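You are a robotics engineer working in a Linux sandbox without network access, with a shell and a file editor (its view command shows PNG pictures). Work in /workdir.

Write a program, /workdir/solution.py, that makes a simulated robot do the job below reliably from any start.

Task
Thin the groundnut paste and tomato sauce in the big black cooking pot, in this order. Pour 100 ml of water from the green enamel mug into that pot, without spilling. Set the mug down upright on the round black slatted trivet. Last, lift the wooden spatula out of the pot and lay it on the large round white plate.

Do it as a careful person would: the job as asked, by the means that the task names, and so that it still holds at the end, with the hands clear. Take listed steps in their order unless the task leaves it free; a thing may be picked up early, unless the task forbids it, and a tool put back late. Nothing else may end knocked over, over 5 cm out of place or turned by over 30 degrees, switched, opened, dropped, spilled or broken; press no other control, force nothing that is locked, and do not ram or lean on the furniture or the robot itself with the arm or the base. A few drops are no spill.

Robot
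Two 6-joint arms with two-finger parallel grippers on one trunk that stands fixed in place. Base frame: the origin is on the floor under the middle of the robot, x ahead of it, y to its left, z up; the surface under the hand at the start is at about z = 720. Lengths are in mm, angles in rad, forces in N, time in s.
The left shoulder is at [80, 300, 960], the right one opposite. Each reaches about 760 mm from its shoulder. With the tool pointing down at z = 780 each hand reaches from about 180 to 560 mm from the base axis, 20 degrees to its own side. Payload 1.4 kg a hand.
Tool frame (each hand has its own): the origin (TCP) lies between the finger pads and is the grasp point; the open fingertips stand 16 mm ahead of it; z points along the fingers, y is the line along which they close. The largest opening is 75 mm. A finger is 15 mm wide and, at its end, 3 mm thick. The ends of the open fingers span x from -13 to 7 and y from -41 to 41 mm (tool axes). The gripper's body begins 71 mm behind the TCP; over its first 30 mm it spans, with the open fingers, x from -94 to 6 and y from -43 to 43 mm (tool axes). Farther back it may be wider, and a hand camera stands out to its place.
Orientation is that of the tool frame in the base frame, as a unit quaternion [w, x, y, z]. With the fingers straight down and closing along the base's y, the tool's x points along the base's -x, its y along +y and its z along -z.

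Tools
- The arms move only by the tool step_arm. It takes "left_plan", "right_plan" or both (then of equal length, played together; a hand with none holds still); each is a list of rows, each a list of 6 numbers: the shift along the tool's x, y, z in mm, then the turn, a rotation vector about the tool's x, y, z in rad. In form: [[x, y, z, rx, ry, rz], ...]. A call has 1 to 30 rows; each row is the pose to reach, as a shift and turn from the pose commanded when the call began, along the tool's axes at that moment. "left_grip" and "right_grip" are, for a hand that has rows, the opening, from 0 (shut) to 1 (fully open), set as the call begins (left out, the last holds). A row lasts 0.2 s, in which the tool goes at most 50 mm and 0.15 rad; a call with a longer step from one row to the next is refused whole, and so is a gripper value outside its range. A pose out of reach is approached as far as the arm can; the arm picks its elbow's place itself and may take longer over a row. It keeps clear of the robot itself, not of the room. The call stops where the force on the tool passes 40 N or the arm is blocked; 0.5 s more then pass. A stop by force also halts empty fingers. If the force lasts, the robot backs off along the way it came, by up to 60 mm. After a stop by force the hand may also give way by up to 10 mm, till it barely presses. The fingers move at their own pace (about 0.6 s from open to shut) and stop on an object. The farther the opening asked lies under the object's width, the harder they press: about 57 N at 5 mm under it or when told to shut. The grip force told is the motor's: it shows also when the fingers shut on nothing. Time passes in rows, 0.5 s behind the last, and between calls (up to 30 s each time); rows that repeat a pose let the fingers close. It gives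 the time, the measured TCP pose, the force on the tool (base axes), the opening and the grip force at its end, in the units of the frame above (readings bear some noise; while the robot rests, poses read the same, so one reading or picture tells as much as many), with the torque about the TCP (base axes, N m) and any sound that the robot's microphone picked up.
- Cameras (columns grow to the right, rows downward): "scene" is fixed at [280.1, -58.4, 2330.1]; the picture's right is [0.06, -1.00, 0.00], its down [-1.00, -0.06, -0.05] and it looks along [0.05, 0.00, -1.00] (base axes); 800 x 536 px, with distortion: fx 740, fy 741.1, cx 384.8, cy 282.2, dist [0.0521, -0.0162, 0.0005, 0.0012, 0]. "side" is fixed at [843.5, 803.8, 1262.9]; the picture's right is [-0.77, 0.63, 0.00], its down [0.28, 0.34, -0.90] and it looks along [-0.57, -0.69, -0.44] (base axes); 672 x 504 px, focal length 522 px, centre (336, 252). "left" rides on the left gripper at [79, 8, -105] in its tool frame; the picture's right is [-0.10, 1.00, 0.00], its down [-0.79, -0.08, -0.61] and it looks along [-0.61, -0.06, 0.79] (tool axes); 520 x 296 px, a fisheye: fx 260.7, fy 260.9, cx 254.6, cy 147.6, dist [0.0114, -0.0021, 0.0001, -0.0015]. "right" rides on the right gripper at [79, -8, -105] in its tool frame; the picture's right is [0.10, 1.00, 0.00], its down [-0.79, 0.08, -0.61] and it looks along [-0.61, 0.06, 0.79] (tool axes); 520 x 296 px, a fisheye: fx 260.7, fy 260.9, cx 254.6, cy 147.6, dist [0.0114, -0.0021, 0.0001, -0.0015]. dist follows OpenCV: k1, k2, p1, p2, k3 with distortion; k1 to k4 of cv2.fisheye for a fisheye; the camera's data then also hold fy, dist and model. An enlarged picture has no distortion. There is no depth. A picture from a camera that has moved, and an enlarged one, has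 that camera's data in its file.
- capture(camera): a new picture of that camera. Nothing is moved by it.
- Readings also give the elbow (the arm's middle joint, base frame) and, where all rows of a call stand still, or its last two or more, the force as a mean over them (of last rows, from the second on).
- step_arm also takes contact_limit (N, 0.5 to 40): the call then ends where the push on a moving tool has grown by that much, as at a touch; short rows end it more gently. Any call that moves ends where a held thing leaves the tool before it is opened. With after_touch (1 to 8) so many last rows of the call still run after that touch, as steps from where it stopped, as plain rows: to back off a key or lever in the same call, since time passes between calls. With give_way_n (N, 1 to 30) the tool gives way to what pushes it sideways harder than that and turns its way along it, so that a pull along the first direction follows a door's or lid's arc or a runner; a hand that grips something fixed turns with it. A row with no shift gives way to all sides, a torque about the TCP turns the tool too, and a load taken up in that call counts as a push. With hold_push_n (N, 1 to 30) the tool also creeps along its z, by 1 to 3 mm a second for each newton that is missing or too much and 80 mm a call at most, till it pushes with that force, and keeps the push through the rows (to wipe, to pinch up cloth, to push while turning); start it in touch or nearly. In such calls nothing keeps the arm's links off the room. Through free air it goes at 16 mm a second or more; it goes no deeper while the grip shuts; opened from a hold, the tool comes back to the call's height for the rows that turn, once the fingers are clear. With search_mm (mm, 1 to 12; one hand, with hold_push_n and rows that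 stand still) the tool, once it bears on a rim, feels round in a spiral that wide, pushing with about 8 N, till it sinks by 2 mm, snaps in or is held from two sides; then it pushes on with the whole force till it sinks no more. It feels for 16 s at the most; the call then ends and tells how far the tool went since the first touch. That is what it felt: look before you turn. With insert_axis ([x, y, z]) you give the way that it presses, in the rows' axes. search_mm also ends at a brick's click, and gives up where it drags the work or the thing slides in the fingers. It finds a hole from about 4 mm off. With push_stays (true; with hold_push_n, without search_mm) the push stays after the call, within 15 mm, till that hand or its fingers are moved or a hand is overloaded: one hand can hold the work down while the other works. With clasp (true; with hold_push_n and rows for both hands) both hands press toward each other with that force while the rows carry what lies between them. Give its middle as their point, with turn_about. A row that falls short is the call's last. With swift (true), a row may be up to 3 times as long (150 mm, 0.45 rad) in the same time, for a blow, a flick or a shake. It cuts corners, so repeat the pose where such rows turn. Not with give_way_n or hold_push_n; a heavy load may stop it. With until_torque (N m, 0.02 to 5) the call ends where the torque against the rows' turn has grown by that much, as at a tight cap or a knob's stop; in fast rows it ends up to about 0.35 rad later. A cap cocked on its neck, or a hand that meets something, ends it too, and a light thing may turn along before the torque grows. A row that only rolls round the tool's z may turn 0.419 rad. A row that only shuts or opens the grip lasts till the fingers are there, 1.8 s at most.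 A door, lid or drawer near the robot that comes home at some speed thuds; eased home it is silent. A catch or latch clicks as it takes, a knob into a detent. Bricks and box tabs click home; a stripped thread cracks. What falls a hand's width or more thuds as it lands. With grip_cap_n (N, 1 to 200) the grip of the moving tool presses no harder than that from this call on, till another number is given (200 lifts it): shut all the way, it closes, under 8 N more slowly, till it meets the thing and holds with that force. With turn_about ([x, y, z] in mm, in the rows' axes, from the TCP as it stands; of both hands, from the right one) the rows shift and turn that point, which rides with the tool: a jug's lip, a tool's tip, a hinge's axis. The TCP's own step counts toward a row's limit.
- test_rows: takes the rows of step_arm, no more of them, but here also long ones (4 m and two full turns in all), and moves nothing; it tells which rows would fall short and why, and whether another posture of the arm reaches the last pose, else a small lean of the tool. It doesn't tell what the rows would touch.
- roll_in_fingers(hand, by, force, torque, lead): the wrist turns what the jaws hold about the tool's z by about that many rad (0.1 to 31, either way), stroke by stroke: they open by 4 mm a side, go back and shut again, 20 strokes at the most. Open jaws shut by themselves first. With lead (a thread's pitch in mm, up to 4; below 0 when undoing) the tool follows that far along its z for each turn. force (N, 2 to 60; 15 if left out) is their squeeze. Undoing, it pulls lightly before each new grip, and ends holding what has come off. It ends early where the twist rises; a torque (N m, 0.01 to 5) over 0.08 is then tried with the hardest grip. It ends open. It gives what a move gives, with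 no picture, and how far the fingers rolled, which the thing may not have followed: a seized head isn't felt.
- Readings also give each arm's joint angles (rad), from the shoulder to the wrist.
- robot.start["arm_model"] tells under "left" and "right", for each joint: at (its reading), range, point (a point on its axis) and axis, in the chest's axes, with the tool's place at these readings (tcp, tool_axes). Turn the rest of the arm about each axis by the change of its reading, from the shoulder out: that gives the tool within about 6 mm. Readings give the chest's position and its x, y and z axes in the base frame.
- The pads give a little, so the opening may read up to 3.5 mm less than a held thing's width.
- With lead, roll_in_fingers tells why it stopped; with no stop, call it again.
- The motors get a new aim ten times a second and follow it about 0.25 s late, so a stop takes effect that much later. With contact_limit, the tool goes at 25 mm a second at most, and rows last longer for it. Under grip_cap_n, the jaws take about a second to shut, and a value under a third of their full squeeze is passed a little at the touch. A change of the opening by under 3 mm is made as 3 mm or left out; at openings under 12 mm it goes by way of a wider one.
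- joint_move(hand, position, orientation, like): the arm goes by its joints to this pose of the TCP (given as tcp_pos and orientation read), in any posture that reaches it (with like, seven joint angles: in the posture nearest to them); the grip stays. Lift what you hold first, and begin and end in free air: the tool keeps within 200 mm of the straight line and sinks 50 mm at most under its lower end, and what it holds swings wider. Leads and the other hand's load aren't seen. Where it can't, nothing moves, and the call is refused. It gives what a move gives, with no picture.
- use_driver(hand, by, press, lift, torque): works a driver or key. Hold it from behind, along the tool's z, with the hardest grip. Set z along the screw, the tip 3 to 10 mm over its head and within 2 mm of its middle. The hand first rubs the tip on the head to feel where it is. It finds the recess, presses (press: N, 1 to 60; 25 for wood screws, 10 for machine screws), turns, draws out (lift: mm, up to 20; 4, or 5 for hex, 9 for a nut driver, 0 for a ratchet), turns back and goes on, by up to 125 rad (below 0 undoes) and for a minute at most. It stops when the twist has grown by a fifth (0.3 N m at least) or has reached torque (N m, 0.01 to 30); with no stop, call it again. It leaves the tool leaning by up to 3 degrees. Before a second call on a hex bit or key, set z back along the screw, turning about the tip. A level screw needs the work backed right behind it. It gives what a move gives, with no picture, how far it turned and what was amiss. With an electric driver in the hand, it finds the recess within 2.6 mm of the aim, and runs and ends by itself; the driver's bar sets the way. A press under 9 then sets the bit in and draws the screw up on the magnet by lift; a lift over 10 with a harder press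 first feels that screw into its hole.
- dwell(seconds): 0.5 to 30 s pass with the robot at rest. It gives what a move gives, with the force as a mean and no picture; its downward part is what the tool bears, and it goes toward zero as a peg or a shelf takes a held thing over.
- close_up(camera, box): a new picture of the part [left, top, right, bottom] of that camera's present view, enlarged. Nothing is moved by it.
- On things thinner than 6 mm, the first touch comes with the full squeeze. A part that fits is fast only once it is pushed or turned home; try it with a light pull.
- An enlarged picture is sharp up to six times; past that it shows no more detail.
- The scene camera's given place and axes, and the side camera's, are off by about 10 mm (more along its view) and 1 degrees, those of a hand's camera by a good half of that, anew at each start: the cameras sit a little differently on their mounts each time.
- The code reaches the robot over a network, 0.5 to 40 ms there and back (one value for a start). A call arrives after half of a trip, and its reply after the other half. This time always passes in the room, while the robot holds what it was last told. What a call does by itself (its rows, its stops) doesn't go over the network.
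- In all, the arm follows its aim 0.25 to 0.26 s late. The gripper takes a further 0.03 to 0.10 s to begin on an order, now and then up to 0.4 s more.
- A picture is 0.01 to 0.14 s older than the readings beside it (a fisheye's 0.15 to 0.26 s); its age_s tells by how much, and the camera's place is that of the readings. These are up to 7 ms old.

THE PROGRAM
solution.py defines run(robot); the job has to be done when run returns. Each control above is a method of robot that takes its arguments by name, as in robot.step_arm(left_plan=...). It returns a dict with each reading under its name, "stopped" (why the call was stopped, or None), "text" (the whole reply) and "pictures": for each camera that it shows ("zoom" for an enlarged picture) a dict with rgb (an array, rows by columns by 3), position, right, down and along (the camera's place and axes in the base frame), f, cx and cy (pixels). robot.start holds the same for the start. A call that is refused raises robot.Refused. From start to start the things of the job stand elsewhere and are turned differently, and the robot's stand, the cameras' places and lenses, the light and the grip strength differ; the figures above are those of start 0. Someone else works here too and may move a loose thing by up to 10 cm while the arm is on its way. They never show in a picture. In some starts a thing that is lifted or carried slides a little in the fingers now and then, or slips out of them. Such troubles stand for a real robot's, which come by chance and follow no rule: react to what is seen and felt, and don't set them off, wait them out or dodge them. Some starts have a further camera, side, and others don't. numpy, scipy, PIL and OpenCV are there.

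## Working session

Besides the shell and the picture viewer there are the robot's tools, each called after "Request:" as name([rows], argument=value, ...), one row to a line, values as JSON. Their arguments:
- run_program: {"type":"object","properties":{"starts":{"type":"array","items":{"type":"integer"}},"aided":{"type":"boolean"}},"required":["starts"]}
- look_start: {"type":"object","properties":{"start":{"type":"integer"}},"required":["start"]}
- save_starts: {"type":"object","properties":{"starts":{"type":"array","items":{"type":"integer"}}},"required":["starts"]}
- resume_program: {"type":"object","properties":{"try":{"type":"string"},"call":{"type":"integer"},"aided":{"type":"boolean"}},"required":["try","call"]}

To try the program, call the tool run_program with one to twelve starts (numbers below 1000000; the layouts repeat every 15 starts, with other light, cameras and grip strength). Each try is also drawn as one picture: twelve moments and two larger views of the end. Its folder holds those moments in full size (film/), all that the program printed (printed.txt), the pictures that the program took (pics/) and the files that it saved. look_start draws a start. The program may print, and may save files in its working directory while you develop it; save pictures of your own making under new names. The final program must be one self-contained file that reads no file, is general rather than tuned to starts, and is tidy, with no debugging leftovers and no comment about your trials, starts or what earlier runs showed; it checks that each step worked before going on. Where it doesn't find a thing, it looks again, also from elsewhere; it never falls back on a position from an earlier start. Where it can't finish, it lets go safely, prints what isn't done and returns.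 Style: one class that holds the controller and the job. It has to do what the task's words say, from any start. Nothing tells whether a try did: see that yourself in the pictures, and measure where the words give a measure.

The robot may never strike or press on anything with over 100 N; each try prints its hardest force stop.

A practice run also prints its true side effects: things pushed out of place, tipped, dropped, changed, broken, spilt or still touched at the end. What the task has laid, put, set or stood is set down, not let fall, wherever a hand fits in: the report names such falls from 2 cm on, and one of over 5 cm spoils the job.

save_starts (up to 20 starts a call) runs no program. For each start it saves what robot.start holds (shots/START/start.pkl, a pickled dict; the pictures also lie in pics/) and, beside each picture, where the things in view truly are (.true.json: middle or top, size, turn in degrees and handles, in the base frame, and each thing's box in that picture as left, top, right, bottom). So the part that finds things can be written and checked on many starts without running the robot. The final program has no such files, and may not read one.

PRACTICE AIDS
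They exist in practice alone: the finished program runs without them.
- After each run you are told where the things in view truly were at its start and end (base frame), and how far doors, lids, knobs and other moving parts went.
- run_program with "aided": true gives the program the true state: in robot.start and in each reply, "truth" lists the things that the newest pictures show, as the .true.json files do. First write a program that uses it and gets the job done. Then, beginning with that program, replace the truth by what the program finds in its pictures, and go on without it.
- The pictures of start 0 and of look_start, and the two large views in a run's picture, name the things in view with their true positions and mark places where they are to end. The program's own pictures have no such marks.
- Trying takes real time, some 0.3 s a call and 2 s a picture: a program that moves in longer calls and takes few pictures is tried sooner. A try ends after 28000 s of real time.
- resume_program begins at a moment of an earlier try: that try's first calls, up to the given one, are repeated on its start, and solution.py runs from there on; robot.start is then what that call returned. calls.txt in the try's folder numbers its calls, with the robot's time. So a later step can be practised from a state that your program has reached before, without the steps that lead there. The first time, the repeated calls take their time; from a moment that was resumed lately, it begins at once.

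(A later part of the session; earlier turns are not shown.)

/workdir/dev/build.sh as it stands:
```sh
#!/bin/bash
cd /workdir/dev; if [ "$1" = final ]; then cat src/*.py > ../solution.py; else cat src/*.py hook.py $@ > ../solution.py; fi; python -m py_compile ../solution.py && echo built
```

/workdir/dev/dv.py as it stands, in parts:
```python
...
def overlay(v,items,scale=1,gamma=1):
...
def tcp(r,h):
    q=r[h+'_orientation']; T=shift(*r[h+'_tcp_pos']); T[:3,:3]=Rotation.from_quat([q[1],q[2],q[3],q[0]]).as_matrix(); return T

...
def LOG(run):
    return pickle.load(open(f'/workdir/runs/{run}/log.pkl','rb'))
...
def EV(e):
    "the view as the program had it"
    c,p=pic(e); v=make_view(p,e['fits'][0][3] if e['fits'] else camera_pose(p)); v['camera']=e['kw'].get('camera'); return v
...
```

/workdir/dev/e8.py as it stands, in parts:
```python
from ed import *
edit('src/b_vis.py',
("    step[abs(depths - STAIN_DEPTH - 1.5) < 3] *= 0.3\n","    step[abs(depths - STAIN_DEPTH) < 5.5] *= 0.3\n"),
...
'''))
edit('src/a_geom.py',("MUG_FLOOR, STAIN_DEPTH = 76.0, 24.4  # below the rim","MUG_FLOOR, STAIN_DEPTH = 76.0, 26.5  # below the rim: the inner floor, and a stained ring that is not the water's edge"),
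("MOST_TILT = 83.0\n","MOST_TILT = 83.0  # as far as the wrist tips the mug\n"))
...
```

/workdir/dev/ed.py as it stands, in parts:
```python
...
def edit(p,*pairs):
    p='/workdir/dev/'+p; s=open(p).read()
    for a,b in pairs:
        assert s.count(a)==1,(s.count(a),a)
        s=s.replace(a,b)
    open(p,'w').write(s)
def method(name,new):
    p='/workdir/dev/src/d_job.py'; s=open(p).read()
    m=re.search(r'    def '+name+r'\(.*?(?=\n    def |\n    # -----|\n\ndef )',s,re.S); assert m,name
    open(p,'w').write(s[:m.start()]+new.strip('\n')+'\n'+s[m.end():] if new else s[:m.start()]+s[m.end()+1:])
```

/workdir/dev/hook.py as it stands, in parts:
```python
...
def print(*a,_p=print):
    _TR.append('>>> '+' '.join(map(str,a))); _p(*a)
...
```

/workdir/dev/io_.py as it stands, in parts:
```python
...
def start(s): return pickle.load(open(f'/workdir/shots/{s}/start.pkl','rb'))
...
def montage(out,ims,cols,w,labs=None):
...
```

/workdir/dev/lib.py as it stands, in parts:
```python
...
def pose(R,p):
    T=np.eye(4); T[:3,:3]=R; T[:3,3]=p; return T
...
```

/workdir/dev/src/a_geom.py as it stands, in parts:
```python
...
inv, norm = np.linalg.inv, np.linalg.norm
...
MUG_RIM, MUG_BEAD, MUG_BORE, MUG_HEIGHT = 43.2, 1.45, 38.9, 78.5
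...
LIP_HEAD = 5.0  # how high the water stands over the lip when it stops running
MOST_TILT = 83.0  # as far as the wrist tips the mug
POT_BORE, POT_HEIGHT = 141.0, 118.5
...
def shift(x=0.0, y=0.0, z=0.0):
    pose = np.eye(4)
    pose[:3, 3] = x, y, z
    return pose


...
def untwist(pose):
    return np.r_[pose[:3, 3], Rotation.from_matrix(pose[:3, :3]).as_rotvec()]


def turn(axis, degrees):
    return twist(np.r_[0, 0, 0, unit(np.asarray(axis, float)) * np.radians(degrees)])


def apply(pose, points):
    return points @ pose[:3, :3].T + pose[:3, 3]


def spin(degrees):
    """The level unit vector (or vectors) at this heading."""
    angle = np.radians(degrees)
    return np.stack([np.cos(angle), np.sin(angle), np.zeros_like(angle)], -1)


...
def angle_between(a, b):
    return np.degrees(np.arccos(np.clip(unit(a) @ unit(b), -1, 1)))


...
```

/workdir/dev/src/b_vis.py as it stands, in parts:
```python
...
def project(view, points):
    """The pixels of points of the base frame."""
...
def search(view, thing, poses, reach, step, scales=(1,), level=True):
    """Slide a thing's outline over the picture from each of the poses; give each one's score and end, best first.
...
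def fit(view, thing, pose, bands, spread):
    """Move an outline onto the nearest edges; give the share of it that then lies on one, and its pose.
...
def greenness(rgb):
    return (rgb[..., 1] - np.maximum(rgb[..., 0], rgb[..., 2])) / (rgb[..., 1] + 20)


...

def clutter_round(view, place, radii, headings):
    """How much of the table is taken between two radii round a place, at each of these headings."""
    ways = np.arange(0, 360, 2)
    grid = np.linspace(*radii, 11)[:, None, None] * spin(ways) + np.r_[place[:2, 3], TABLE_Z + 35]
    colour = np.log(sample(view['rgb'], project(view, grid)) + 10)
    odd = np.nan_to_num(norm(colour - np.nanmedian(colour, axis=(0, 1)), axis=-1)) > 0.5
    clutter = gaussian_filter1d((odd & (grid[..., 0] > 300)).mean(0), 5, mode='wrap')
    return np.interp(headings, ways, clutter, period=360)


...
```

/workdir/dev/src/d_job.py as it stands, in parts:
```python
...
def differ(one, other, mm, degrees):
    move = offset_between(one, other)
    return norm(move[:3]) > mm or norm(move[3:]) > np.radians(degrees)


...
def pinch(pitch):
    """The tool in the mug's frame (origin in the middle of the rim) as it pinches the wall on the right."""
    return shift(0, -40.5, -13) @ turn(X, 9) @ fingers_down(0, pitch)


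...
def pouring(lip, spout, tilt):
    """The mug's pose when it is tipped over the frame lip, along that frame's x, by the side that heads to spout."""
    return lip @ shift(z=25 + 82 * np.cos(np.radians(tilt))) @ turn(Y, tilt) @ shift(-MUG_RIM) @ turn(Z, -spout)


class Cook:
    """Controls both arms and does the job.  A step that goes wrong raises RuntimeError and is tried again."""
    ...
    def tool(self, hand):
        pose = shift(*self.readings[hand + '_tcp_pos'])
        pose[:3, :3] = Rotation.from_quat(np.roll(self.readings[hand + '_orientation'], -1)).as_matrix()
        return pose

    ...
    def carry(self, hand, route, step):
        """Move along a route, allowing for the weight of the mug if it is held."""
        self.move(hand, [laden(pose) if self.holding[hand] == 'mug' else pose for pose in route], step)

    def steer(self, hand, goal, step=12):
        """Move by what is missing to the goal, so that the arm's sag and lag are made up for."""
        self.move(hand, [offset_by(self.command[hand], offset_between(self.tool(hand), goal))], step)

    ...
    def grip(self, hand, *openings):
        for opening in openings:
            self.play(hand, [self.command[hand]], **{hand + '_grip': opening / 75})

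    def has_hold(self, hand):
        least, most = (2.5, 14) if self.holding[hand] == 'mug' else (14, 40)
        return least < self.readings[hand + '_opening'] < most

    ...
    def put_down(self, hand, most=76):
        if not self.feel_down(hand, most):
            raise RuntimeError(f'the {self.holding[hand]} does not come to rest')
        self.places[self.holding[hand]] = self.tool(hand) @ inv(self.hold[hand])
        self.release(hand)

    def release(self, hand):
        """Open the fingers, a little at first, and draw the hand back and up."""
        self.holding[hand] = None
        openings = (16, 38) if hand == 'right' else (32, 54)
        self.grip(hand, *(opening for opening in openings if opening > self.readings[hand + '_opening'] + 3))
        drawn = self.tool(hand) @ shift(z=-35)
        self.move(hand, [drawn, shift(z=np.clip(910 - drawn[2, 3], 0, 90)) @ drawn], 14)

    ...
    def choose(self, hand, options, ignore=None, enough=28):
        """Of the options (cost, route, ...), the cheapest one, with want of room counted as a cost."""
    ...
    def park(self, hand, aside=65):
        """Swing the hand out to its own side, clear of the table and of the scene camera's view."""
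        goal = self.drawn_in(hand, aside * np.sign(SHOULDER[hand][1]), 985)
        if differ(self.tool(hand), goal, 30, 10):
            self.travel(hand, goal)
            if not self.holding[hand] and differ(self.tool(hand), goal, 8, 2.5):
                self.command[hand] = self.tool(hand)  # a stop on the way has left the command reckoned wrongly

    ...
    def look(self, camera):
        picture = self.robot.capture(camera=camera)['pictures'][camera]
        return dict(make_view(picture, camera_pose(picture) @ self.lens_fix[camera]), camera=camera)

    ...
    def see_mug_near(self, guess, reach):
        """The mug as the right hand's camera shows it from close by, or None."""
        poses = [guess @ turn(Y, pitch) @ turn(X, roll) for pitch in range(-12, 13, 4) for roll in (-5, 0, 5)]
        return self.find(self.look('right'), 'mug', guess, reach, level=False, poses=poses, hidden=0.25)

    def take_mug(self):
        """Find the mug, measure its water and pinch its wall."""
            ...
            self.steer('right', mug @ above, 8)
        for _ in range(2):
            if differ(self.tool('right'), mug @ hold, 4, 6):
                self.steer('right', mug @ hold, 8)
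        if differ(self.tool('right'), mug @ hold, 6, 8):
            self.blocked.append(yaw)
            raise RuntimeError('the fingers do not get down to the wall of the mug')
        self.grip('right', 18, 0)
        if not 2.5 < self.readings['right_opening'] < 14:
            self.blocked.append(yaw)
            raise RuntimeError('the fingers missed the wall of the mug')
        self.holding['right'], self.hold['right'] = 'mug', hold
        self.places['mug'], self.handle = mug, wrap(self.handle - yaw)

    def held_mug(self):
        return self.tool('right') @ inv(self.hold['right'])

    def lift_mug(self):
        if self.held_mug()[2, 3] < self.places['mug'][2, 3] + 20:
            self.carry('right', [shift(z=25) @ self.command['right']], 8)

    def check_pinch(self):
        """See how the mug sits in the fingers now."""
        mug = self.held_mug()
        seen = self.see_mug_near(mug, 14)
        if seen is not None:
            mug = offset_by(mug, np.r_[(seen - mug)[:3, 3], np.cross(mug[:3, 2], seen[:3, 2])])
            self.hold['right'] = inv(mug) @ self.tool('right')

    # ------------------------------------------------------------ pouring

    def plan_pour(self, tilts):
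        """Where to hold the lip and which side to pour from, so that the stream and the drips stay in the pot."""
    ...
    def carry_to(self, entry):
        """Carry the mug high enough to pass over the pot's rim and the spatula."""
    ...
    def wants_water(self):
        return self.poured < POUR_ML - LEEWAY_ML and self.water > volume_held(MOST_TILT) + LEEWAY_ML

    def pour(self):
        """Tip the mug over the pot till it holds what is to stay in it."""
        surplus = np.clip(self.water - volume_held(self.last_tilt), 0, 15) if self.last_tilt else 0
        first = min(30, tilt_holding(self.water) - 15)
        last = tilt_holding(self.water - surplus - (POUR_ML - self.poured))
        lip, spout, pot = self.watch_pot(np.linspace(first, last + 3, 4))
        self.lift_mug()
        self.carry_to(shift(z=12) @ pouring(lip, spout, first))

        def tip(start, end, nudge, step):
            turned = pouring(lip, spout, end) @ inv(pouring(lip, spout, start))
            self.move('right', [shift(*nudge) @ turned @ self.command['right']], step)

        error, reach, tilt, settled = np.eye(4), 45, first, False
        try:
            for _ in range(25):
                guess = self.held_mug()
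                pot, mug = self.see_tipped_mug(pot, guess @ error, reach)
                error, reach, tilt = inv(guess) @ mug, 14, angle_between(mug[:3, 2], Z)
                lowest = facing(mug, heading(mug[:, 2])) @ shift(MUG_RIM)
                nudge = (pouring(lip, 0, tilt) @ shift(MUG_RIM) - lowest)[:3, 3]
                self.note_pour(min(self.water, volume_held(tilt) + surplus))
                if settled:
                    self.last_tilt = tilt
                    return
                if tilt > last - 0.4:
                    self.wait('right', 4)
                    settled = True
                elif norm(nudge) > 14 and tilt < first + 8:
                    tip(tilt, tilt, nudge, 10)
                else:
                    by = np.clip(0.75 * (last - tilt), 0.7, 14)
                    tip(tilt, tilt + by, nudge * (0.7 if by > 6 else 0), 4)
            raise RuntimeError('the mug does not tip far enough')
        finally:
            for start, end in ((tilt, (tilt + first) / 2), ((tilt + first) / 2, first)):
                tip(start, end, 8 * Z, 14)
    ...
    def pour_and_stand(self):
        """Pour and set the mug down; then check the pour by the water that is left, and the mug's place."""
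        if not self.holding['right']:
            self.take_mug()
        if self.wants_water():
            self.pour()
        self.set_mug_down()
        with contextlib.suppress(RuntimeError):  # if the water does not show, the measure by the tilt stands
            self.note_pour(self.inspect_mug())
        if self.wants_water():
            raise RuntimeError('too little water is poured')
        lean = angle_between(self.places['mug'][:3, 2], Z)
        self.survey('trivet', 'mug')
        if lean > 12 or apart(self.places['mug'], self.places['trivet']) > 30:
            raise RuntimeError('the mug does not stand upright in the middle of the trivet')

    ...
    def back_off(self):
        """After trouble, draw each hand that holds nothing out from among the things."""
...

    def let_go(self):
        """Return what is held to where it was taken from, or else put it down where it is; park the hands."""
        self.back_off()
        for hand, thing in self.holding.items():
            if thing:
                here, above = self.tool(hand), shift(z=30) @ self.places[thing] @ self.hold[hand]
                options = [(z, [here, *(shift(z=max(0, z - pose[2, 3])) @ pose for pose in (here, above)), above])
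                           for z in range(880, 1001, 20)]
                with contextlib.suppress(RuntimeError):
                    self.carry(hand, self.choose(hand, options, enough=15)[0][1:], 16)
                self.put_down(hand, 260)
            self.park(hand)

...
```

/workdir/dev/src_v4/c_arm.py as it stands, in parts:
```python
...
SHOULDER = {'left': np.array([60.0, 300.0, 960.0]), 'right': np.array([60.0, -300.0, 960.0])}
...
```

View /workdir/view/a.png

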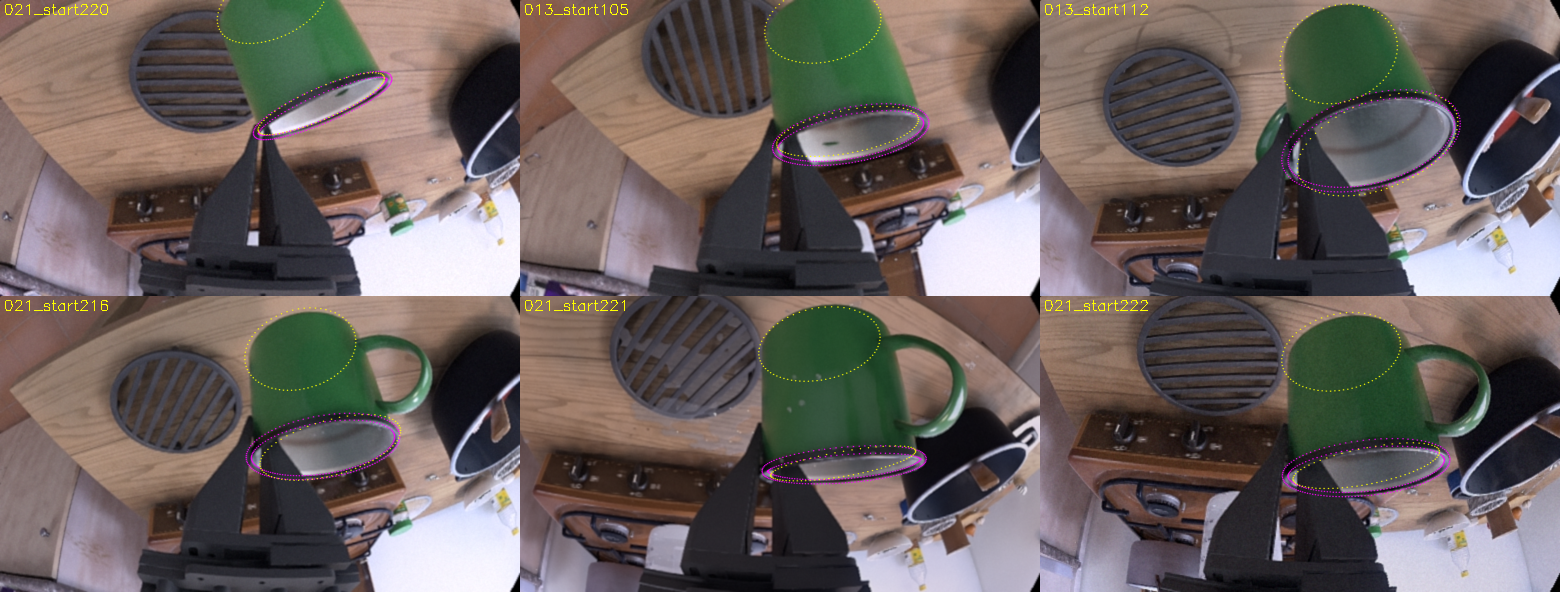

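```bash
cd /workdir/dev; cp -r src src_v5; cat ed.py; python - <<'E'
from ed import *
edit('src/b_vis.py',('''def clutter_round(''','''def by_overlap(view, poses):
    """These poses of the mug, sorted by how well its outer wall would cover what is green in the picture."""
    green, rim = greenness(view['rgb']) > 0.05, 41 * spin(np.arange(0, 360, 15))

    def overlap(pose):
        pixels = project(view, apply(pose, np.r_[rim, rim - MUG_HEIGHT * Z])).astype(np.int32)
        wall = cv2.fillConvexPoly(np.zeros(green.shape, np.uint8), cv2.convexHull(pixels), 1)
        wall = cv2.fillConvexPoly(wall, cv2.convexHull(pixels[:len(rim)]), 0) > 0
        return np.count_nonzero(wall & green) / max(np.count_nonzero(wall | green), 1)
    return sorted(poses, key=overlap, reverse=True)


def clutter_round('''))
method('check_pinch','''    def check_pinch(self):
        """See how the mug sits in the fingers now: roughly by its green wall, then exactly by its rim."""
        view, mug, pivot = self.look('right'), self.held_mug(), shift(0, -MUG_RIM)
        slides = itertools.product((-8, 0, 8), range(-4, 29, 4), range(-30, 11, 5), range(-20, 21, 5))
        poses = by_overlap(view, [mug @ shift(along, 0, -down) @ pivot @ turn(X, roll) @ turn(Y, pitch) @ inv(pivot)
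                                  for along, down, roll, pitch in slides])
        share, seen = max((fit(view, 'mug', pose, (3, 2, 1, 0.6), (4, 4, 4, 4, 4, 0.1)) for pose in poses[:30]),
                          key=lambda fitted: fitted[0])
        if share > 0.5:
            self.hold['right'] = inv(seen) @ self.tool('right')
''')
E
cat > t_slid.py <<'E'
from t_rep import *
ims=[];labs=[]
for f in sorted(glob.glob('/workdir/runs/0[12][0-9]_*/log.pkl')):
    run=f.split('/')[-2]
    if run<'013': continue
    L=LOG(run)
    for i,e in enumerate(L):
        if 'check_pinch' in e['who'] and e.get('finds'):
            v=EV(e); T=[tcp(x['rep'],'right') for x in L[:i] if 'right_tcp_pos' in x['rep']][-1]
            g=e['finds'][0][1]
            c=Cook.__new__(Cook); c.look=lambda cam:v; c.tool=lambda h:T; c.hold={'right':inv(g)@T}
            s=c.see_mug_near(g,14)
            t=time.time(); c.check_pinch(); t=time.time()-t
            P=c.held_mug(); sh=fit(v,'mug',P,(.6,),(.1,)*6)[0]
            print(run,'o',[x['rep']['right_opening'] for x in L[:i] if 'right_opening' in x['rep']][-1],'rim %.2f'%sh,c.hold['right'][:3,3].round(0),'axis',(inv(g)@P)[:3,2],'' if s is None else 'vs old %.1f mm %.1f deg'%(norm((P-s)[:3,3]),angle_between(P[:3,2],s[:3,2])),'%.1f'%t)
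            ims.append((norm((P-s)[:3,3]) if s is not None else 99,overlay(v,[('mug',P),(41*spin(np.arange(0,360,5))-MUG_HEIGHT*Z,P,(255,255,0))],2),run))
ims.sort(key=lambda x:-x[0])
montage('a.png',[i[1] for i in ims[:6]],3,520,[i[2] for i in ims[:6]])
E
python t_slid.py
```

```text
import re
def edit(p,*pairs):
    p='/workdir/dev/'+p; s=open(p).read()
    for a,b in pairs:
        assert s.count(a)==1,(s.count(a),a)
        s=s.replace(a,b)
    open(p,'w').write(s)
def method(name,new):
    p='/workdir/dev/src/d_job.py'; s=open(p).read()
    m=re.search(r'    def '+name+r'\(.*?(?=\n    def |\n    # -----|\n\ndef )',s,re.S); assert m,name
    open(p,'w').write(s[:m.start()]+new.strip('\n')+'\n'+s[m.end():] if new else s[:m.start()]+s[m.end()+1:])
013_start105 o 5.1 rim 0.73 [ -7. -42.   1.] axis [-0.04 -0.02  1.  ] vs old 9.7 mm 1.9 deg 0.5
013_start106 o 7.3 rim 0.67 [ -4. -40. -10.] axis [-0.   -0.09  1.  ] vs old 0.3 mm 0.1 deg 0.5
013_start106 o 7.3 rim 0.68 [ -2. -39. -11.] axis [0. 0. 1.] vs old 0.1 mm 0.0 deg 0.5
013_start107 o 6.5 rim 0.68 [ -4. -41. -11.] axis [ 0.02 -0.08  1.  ] vs old 0.8 mm 0.1 deg 0.5
013_start108 o 7.0 rim 0.69 [ -3. -38. -14.] axis [-0.02 -0.11  0.99] vs old 1.6 mm 0.2 deg 0.5
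013_start110 o 6.3 rim 0.74 [ -5. -41.  -8.] axis [ 0.04 -0.09  1.  ] vs old 0.1 mm 0.0 deg 0.5
013_start112 o 5.8 rim 0.74 [ -9. -41.  -3.] axis [-0.11 -0.08  0.99] vs old 3.6 mm 1.1 deg 0.5
016_start4 o 6.8 rim 0.62 [ -1. -37. -13.] axis [0.29 0.06 0.96] vs old 6.8 mm 19.7 deg 0.5
016_start6 o 6.5 rim 0.68 [ -2. -38. -11.] axis [ 0.02 -0.08  1.  ] vs old 0.2 mm 0.1 deg 0.5
016_start8 o 6.6 rim 0.69 [ -8. -41.  -8.] axis [ 0.01 -0.08  1.  ] vs old 9.1 mm 1.0 deg 0.5
016_start8 o 6.6 rim 0.68 [ -7. -41.  -8.] axis [-0.01 -0.01  1.  ] vs old 8.6 mm 1.0 deg 0.5
019_start105 o 6.5 rim 0.72 [  2. -37. -13.] axis [-0.07 -0.09  0.99] vs old 0.0 mm 0.0 deg 0.5
019_start106 o 6.7 rim 0.67 [ -4. -39.  -9.] axis [-0.01 -0.08  1.  ] vs old 0.6 mm 0.1 deg 0.5
019_start108 o 6.6 rim 0.69 [ -3. -38. -14.] axis [-0.01 -0.1   0.99] vs old 0.3 mm 0.1 deg 0.5
021_start214 o 6.7 rim 0.66 [ -2. -39. -13.] axis [ 0.   -0.09  1.  ] vs old 8.8 mm 2.1 deg 0.5
021_start216 o 6.5 rim 0.71 [ -5. -38.  -8.] axis [-0.13 -0.08  0.99] vs old 0.1 mm 0.1 deg 0.5
021_start218 o 7.2 rim 0.62 [ -1. -38. -12.] axis [0.34 0.08 0.94] vs old 10.0 mm 19.0 deg 0.5
021_start219 o 6.8 rim 0.69 [ -3. -38. -14.] axis [-0.02 -0.1   0.99] vs old 0.8 mm 0.1 deg 0.5
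021_start220 o 3.1 rim 0.82 [ -4. -45.  11.] axis [0.1  0.25 0.96]  0.5
021_start221 o 7.1 rim 0.65 [ -3. -38. -13.] axis [0.26 0.04 0.96] vs old 12.0 mm 15.9 deg 0.5
021_start222 o 7.5 rim 0.72 [ -6. -40. -12.] axis [-0.13 -0.1   0.99] vs old 2.1 mm 0.5 deg 0.5
021_start223 o 6.8 rim 0.73 [ -6. -40.  -7.] axis [-0.08 -0.09  0.99] vs old 0.2 mm 0.0 deg 0.5
021_start224 o 6.6 rim 0.66 [ -2. -39. -11.] axis [ 0.01 -0.07  1.  ] vs old 1.6 mm 0.2 deg 0.5
021_start225 o 6.6 rim 0.67 [ -9. -45. -10.] axis [ 0.01 -0.1   0.99] vs old 0.6 mm 0.3 deg 0.5
```

View /workdir/view/a.png

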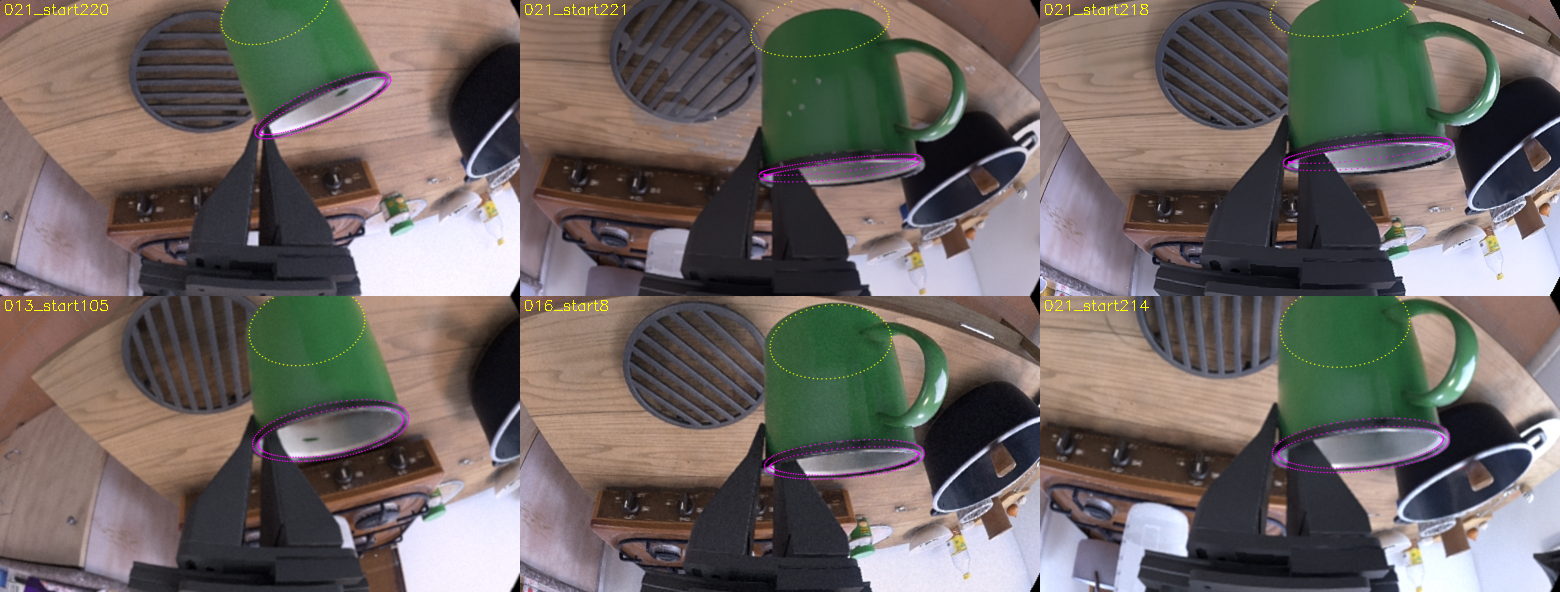

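```bash
cd /workdir/dev; python - <<'E'
from ed import *
import re
s=open('src/b_vis.py').read()
a=s.index('def by_overlap'); b=s.index('def clutter_round')
s=s[:a]+'''def fit_held_mug(view, poses):
    """Of these poses, fit the rim from those whose wall best covers the green in the picture; give the best fit."""
    green = cv2.morphologyEx((greenness(view['rgb']) > 0.05).astype(np.uint8), cv2.MORPH_OPEN, np.ones((15, 15)))
    rim = 41 * spin(np.arange(0, 360, 15))

    def overlap(pose):
        pixels = project(view, apply(pose, np.r_[rim, rim - MUG_HEIGHT * Z])).astype(np.int32)
        wall = cv2.fillConvexPoly(np.zeros_like(green), cv2.convexHull(pixels), 1)
        wall = cv2.fillConvexPoly(wall, cv2.convexHull(pixels[:len(rim)]), 0)
        return np.count_nonzero(wall & green) / max(np.count_nonzero(wall | green), 1)

    fits = [fit(view, 'mug', pose, (3, 2, 1, 0.6), (4, 4, 4, 4, 4, 0.1)) for pose in sorted(poses, key=overlap)[-30:]]
    return max(fits, key=lambda fitted: fitted[0] + 2 * overlap(fitted[1]))


'''+s[b:]
open('src/b_vis.py','w').write(s)
method('check_pinch','''    def check_pinch(self):
        """See how the mug sits in the fingers now, after whatever sliding and swinging about the pinch."""
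        mug, pivot = self.held_mug(), shift(0, -MUG_RIM)
        slides = itertools.product((-8, 0, 8), range(-4, 29, 4), range(-30, 11, 5), range(-20, 21, 5))
        poses = [mug @ shift(along, 0, -down) @ pivot @ turn(X, roll) @ turn(Y, pitch) @ inv(pivot)
                 for along, down, roll, pitch in slides]
        share, seen = fit_held_mug(self.look('right'), poses)
        if share > 0.5:
            self.hold['right'] = inv(seen) @ self.tool('right')
''')
E
python t_slid.py | awk '{print}' | cut -c1-110
```

```text
013_start105 o 5.1 rim 0.72 [ -7. -42.   1.] axis [-0.04 -0.02  1.  ] vs old 9.4 mm 1.9 deg 0.5
013_start106 o 7.3 rim 0.67 [ -4. -40. -10.] axis [-0.   -0.09  1.  ] vs old 0.3 mm 0.1 deg 0.5
013_start106 o 7.3 rim 0.68 [ -2. -39. -11.] axis [0. 0. 1.] vs old 0.1 mm 0.0 deg 0.5
013_start107 o 6.5 rim 0.68 [ -4. -41. -11.] axis [ 0.02 -0.08  1.  ] vs old 0.8 mm 0.1 deg 0.5
013_start108 o 7.0 rim 0.68 [ -3. -38. -14.] axis [-0.02 -0.11  0.99] vs old 1.8 mm 0.3 deg 0.5
013_start110 o 6.3 rim 0.77 [ -5. -41.  -8.] axis [ 0.04 -0.09  1.  ] vs old 0.1 mm 0.0 deg 0.5
013_start112 o 5.8 rim 0.74 [ -9. -41.  -3.] axis [-0.11 -0.08  0.99] vs old 3.6 mm 1.1 deg 0.5
016_start4 o 6.8 rim 0.62 [ -3. -39. -13.] axis [-0.02 -0.09  1.  ] vs old 0.0 mm 0.0 deg 0.5
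016_start6 o 6.5 rim 0.68 [ -2. -38. -11.] axis [ 0.02 -0.08  1.  ] vs old 0.2 mm 0.1 deg 0.5
016_start8 o 6.6 rim 0.69 [ -8. -41.  -8.] axis [ 0.01 -0.08  1.  ] vs old 9.1 mm 1.0 deg 0.5
016_start8 o 6.6 rim 0.68 [ -7. -41.  -8.] axis [-0.01 -0.01  1.  ] vs old 8.6 mm 1.0 deg 0.5
019_start105 o 6.5 rim 0.72 [  2. -37. -13.] axis [-0.07 -0.09  0.99] vs old 0.0 mm 0.0 deg 0.5
019_start106 o 6.7 rim 0.64 [ -6. -40.  -8.] axis [-0.01 -0.08  1.  ] vs old 3.4 mm 0.5 deg 0.5
019_start108 o 6.6 rim 0.69 [ -3. -38. -14.] axis [-0.01 -0.1   0.99] vs old 0.3 mm 0.1 deg 0.5
021_start214 o 6.7 rim 0.66 [ -2. -39. -13.] axis [ 0.   -0.09  1.  ] vs old 8.8 mm 2.1 deg 0.5
021_start216 o 6.5 rim 0.71 [ -9. -41.  -6.] axis [-0.14 -0.09  0.99] vs old 4.6 mm 0.9 deg 0.5
021_start218 o 7.2 rim 0.58 [  3. -38. -12.] axis [ 0.05 -0.08  1.  ] vs old 0.2 mm 0.1 deg 0.5
021_start219 o 6.8 rim 0.69 [ -3. -38. -14.] axis [-0.02 -0.1   0.99] vs old 0.8 mm 0.1 deg 0.5
021_start220 o 3.1 rim 0.82 [ -4. -45.  11.] axis [0.1  0.25 0.96]  0.5
021_start221 o 7.1 rim 0.65 [ -3. -40. -12.] axis [ 0.01 -0.09  1.  ] vs old 7.4 mm 0.7 deg 0.5
021_start222 o 7.5 rim 0.72 [ -6. -40. -12.] axis [-0.13 -0.1   0.99] vs old 2.1 mm 0.5 deg 0.5
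021_start223 o 6.8 rim 0.73 [ -6. -40.  -7.] axis [-0.08 -0.09  0.99] vs old 0.2 mm 0.0 deg 0.5
021_start224 o 6.6 rim 0.66 [ -2. -39. -11.] axis [ 0.01 -0.07  1.  ] vs old 1.6 mm 0.2 deg 0.5
021_start225 o 6.6 rim 0.65 [ -4. -41. -11.] axis [ 0.02 -0.1   1.  ] vs old 7.1 mm 0.6 deg 0.5
```

View /workdir/view/a.png

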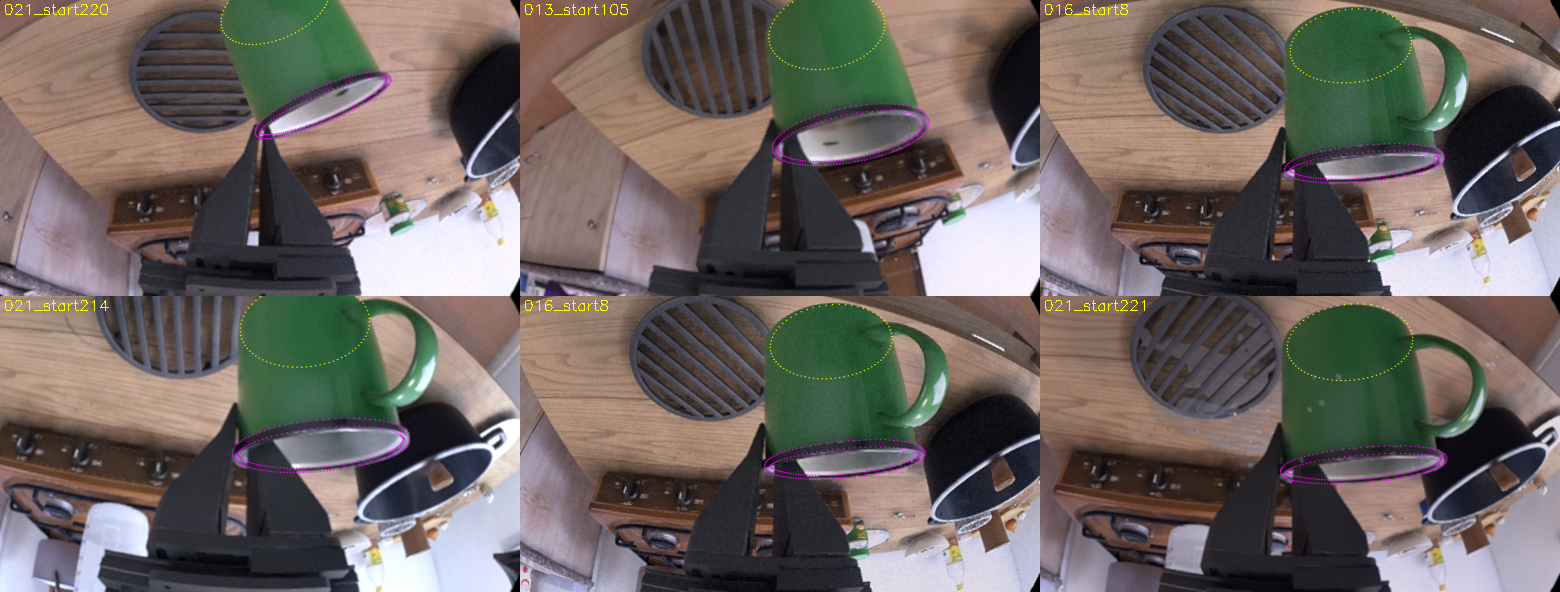

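```bash
cd /workdir/dev; python - <<'E'
from ed import *
edit('src/a_geom.py',("MOST_TILT = 83.0","DEEP_PINCH = 4.6  # the opening under which only the fingertips are left on the mug's wall\nMOST_TILT = 83.0"))
edit('src/d_job.py',
("(2.5, 14) if self.holding","(1.2, 14) if self.holding"),
("if not 2.5 < self.readings['right_opening'] < 14:","if not DEEP_PINCH < self.readings['right_opening'] < 14:"),
("""    def check_pinch(self):""","""    def hangs_at_tips(self):
        return self.holding['right'] and self.readings['right_opening'] < DEEP_PINCH

    def check_firm(self):
        if self.hangs_at_tips():
            raise RuntimeError('the mug has slid down to the fingertips')

    def check_pinch(self):"""),
("""        self.lift_mug()
        self.carry_to(shift(z=12) @ pouring(lip, spout, first))
""","""        self.lift_mug()
        self.check_firm()
        self.carry_to(shift(z=12) @ pouring(lip, spout, first))
"""),
("""                elif norm(nudge) > 14 and tilt < first + 8:""","""                elif norm(nudge) > 14 and tilt < first + 8:"""),
("""        error, reach, tilt, settled = np.eye(4), 45, first, False
""","""        self.check_firm()
        error, reach, tilt, settled = np.eye(4), 45, first, False
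"""),
("""        if not self.holding['right']:
            self.take_mug()
""","""        if self.hangs_at_tips() and self.wants_water():
            self.put_back('right')
        if not self.holding['right']:
            self.take_mug()
"""),
("""    def release(self, hand):""","""    def put_back(self, hand):
        \"\"\"Return what is held to where it was taken from, or else put it down where it is.\"\"\"
        if self.holding[hand] == 'mug':
            self.check_pinch()
        here, above = self.tool(hand), shift(z=30) @ self.places[self.holding[hand]] @ self.hold[hand]
        options = [(z, [here, *(shift(z=max(0, z - pose[2, 3])) @ pose for pose in (here, above)), above])
                   for z in range(880, 1041, 20)]
        if differ(here, above, 45, 20):
            with contextlib.suppress(RuntimeError):
                self.carry(hand, self.choose(hand, options, enough=15)[0][1:], 16)
        self.put_down(hand, 260)

    def release(self, hand):"""))
method('let_go','''    def let_go(self):
        """Put back what is held, and park the hands."""
        self.back_off()
        for hand in SHOULDER:
            if self.holding[hand]:
                self.put_back(hand)
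            self.park(hand)
''')
E
cat > t_sph.py <<'E'
from t_rep import *
ims=[]
for f in sorted(glob.glob('/workdir/runs/021_*/log.pkl')+glob.glob('/workdir/runs/013_*/log.pkl')):
    run=f.split('/')[-2]; L=LOG(run)
    # the hold as the program had it
    sp=None
    for i,e in enumerate(L):
        if 'take_spatula' in e['who'] and e['fits'] and 'spatula' in e['fits'][0][0] and e['fits'][0][1]>.7: sp=e['fits'][0][2]
        if 'take_spatula/grip' in e['who'] and e['rep']['left_grip_force']>20 and sp is not None: hold=inv(sp)@tcp(e['rep'],'left')
        if 'sight_plate' in e['who'] and e['name']=='capture' and e['kw']['camera']=='left':
            v=EV(e); T=[tcp(x['rep'],'left') for x in L[:i] if 'left_tcp_pos' in x['rep']][-1]; g=T@inv(hold)
            t=time.time()
            poses=[g@turn(Y,s) for s in range(-24,25,4)]
            m=search(v,'flat spatula',poses,16,2,(1,),False)
            fs=sorted((fit(v,'flat spatula',p,(4,2,1.5),(6,3,6,2,3,2)) for _,p in m),key=lambda x:-x[0])
            sh,P=fs[0]; d=untwist(inv(g)@P)
            print(run,i,'%.2f'%sh,d[:3].round(0),np.degrees(d[3:]).round(0),'%.1f'%(time.time()-t),[round(x[0],2) for x in fs[:5]])
            ims.append((overlay(v,[('flat spatula',P),('flat spatula',g,(0,255,255))],2),run))
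montage('a.png',[i[0] for i in ims[6:12]],3,520,[i[1] for i in ims[6:12]])
E
python t_sph.py
```

```text
013_start105 86 0.61 [-1. -0.  2.] [ 2. -2.  0.] 0.1 [np.float64(0.61), np.float64(0.6), np.float64(0.57), np.float64(0.54), np.float64(0.53)]
013_start106 108 0.64 [-11.  -3. -15.] [-2. -2. -0.] 0.1 [np.float64(0.64), np.float64(0.63), np.float64(0.62), np.float64(0.59), np.float64(0.54)]
013_start107 97 0.64 [ -4.   0. -13.] [-0. -4. -1.] 0.1 [np.float64(0.64), np.float64(0.63), np.float64(0.62), np.float64(0.61), np.float64(0.6)]
013_start108 92 0.59 [-31.  -3. -18.] [ -1. -16.  -1.] 0.1 [np.float64(0.59), np.float64(0.58), np.float64(0.58), np.float64(0.57), np.float64(0.57)]
013_start110 89 0.65 [0. 1. 1.] [ 1.  1. -0.] 0.1 [np.float64(0.65), np.float64(0.63), np.float64(0.62), np.float64(0.6), np.float64(0.59)]
013_start112 108 0.72 [-3.  2.  4.] [ 2. -1. -1.] 0.1 [np.float64(0.72), np.float64(0.71), np.float64(0.66), np.float64(0.62), np.float64(0.61)]
021_start214 116 0.65 [-29.  -2.   1.] [-1. -3. -2.] 0.1 [np.float64(0.65), np.float64(0.62), np.float64(0.61), np.float64(0.6), np.float64(0.59)]
021_start216 94 0.74 [-20.   1.   1.] [-4.  1. -1.] 0.1 [np.float64(0.74), np.float64(0.72), np.float64(0.68), np.float64(0.63), np.float64(0.61)]
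021_start218 94 0.60 [ 1.  1. -0.] [2. 1. 1.] 0.1 [np.float64(0.6), np.float64(0.58), np.float64(0.54), np.float64(0.52), np.float64(0.52)]
021_start219 99 0.66 [-22.  -3. -18.] [ -1. -12.  -2.] 0.1 [np.float64(0.66), np.float64(0.59), np.float64(0.59), np.float64(0.59), np.float64(0.59)]
021_start220 96 0.70 [ 32.  -2. -13.] [ 2.  8. -2.] 0.1 [np.float64(0.7), np.float64(0.7), np.float64(0.69), np.float64(0.67), np.float64(0.65)]
021_start221 115 0.63 [16.  0. -4.] [ 4.  3. -1.] 0.1 [np.float64(0.63), np.float64(0.62), np.float64(0.62), np.float64(0.62), np.float64(0.6)]
021_start222 88 0.59 [10.  2. 15.] [-4. 22.  2.] 0.1 [np.float64(0.59), np.float64(0.58), np.float64(0.57), np.float64(0.56), np.float64(0.55)]
021_start223 87 0.62 [ 0.  3. -0.] [-3.  1.  0.] 0.1 [np.float64(0.62), np.float64(0.62), np.float64(0.6), np.float64(0.59), np.float64(0.57)]
021_start224 93 0.60 [  2.  -3. -14.] [ 2. -2. -1.] 0.1 [np.float64(0.6), np.float64(0.58), np.float64(0.58), np.float64(0.57), np.float64(0.57)]
021_start225 95 0.60 [-14.  -1.  -5.] [-3. -3. -2.] 0.1 [np.float64(0.6), np.float64(0.58), np.float64(0.57), np.float64(0.55), np.float64(0.54)]
```

View /workdir/view/a.png

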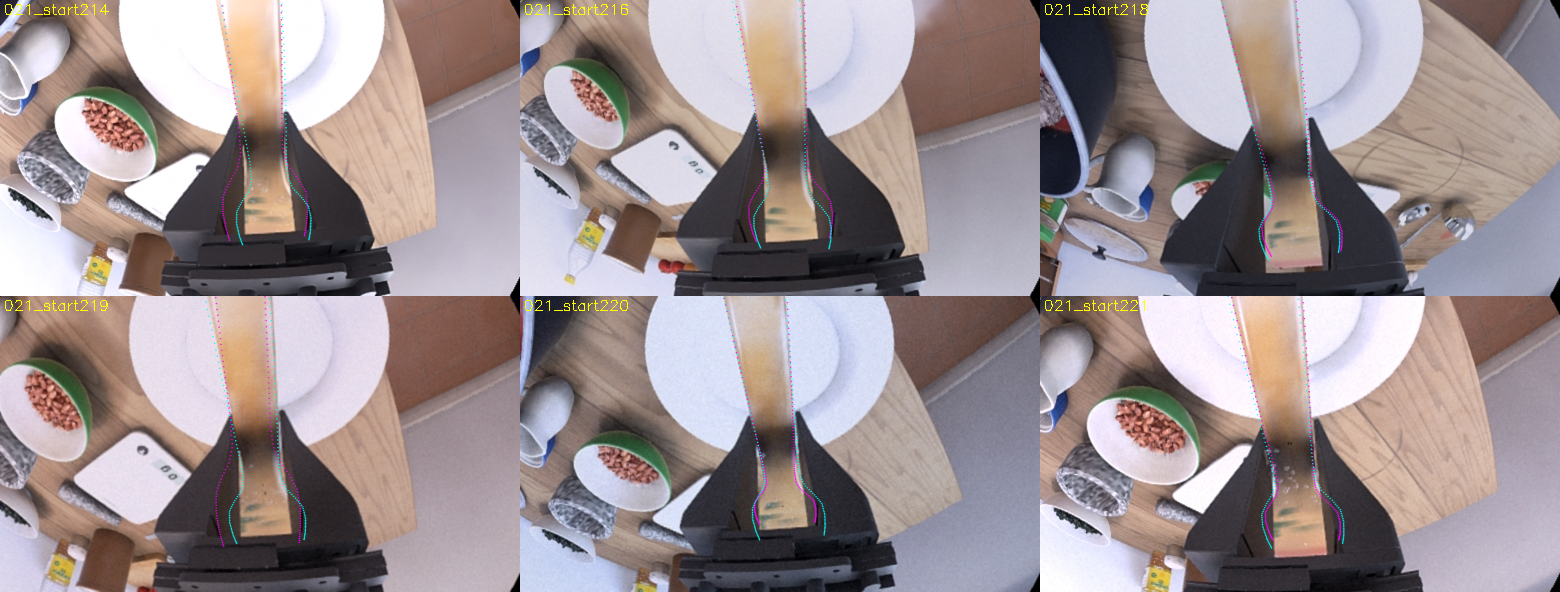

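```bash
cd /workdir/dev; head -30 x_mug.py; cat > x_tip.py <<'E'

# dev test: take the mug by the fingertips once
import os as _os
_MODE={'5':0,'0':0,'6':1,'1':1,'7':2,'2':2}[_os.getcwd()[-1]] if _os.getcwd()[-1] in '567012' else 0
_lift0,_firm0=Cook.lift_mug,Cook.check_firm
_DONE=[]
def _lift(self):
    if not _DONE:
        _DONE.append(0); _TR.append(f'INJECT mode {_MODE} {_os.getcwd()}')
        self.grip('right',16)
        self.steer('right',shift(z=20)@self.tool('right'),8)
        self.grip('right',0)
        self.carry('right',[shift(z=5)@self.command['right']],8)
        return
    _lift0(self)
def _firm(self):
    _DONE.append(1)
    if len(_DONE)-1>_MODE: _firm0(self)
Cook.lift_mug,Cook.check_firm=_lift,_firm
E
./build.sh x_tip.py
```

```text
# ======== fault tests of the mug steps (practice only)
_POT={(480,18):0,(480,101):1,(480,187):2,(430,16):3,(480,148):4,(430,136):5,(530,18):6,(530,38):7,(489,110):8,(480,136):9,(480,114):10,(480,204):11,(480,121):12,(480,35):13,(480,118):14}
_FAULT={4:['off1','drop1'],6:['off2','drop2'],8:['short','trivet'],11:['giveup']}
def _run(self):
    p=[t for t in self.robot.start['truth'] if t['name']=='black cooking pot'][0]['centre']; F=_FAULT[_POT[round(p[0]),round(p[1])]]; print('fault',F)
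    def due(k):
        if k in F: F.remove(k); return True
    def drop(): self.grip('right',20); self.grip('right',0); self.check_hold('right')
    def wrap_(name,before=None,after=None):
        f=getattr(self,name)
        def g(*a,**k):
            if before: before()
            o=f(*a,**k)
            if after: after()
            return o
        setattr(self,name,g)
    def off(t,x,y): self.places[t]=shift(x,y)@self.places[t]
    def b_insp():
        if due('off1'): off('mug',30,-85)
    def b_plan():
        if due('off2'): off('mug',-35,-40)
    def a_lift():
        if due('drop1'): drop()
    def b_put():
        if self.holding['right'] and due('drop2'): drop()
    def b_pour():
        if due('short'): self.poured=30; self._fix=True
    def a_pour():
        if getattr(self,'_fix',0): self.poured-=30; self._fix=0
built
```

```bash
cd /workdir/dev; python - <<'E'
s=open('x_tip.py').read()
a=s.index('import os'); b=s.index('_lift0,')
s=s[:a]+"_POT={(430,136):0,(480,204):0,(530,18):1,(480,114):1,(530,38):2}\n_MODE=0\n"+s[b:]
s=s.replace("""    if not _DONE:
""","""    global _MODE
    if not _DONE:
        p=[t for t in self.robot.start['truth'] if t['name']=='black cooking pot'][0]['centre']; _MODE=_POT[round(p[0]),round(p[1])]
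""").replace(" {_os.getcwd()}","")
open('x_tip.py','w').write(s)
E
./build.sh x_tip.py
```

```text
built
```

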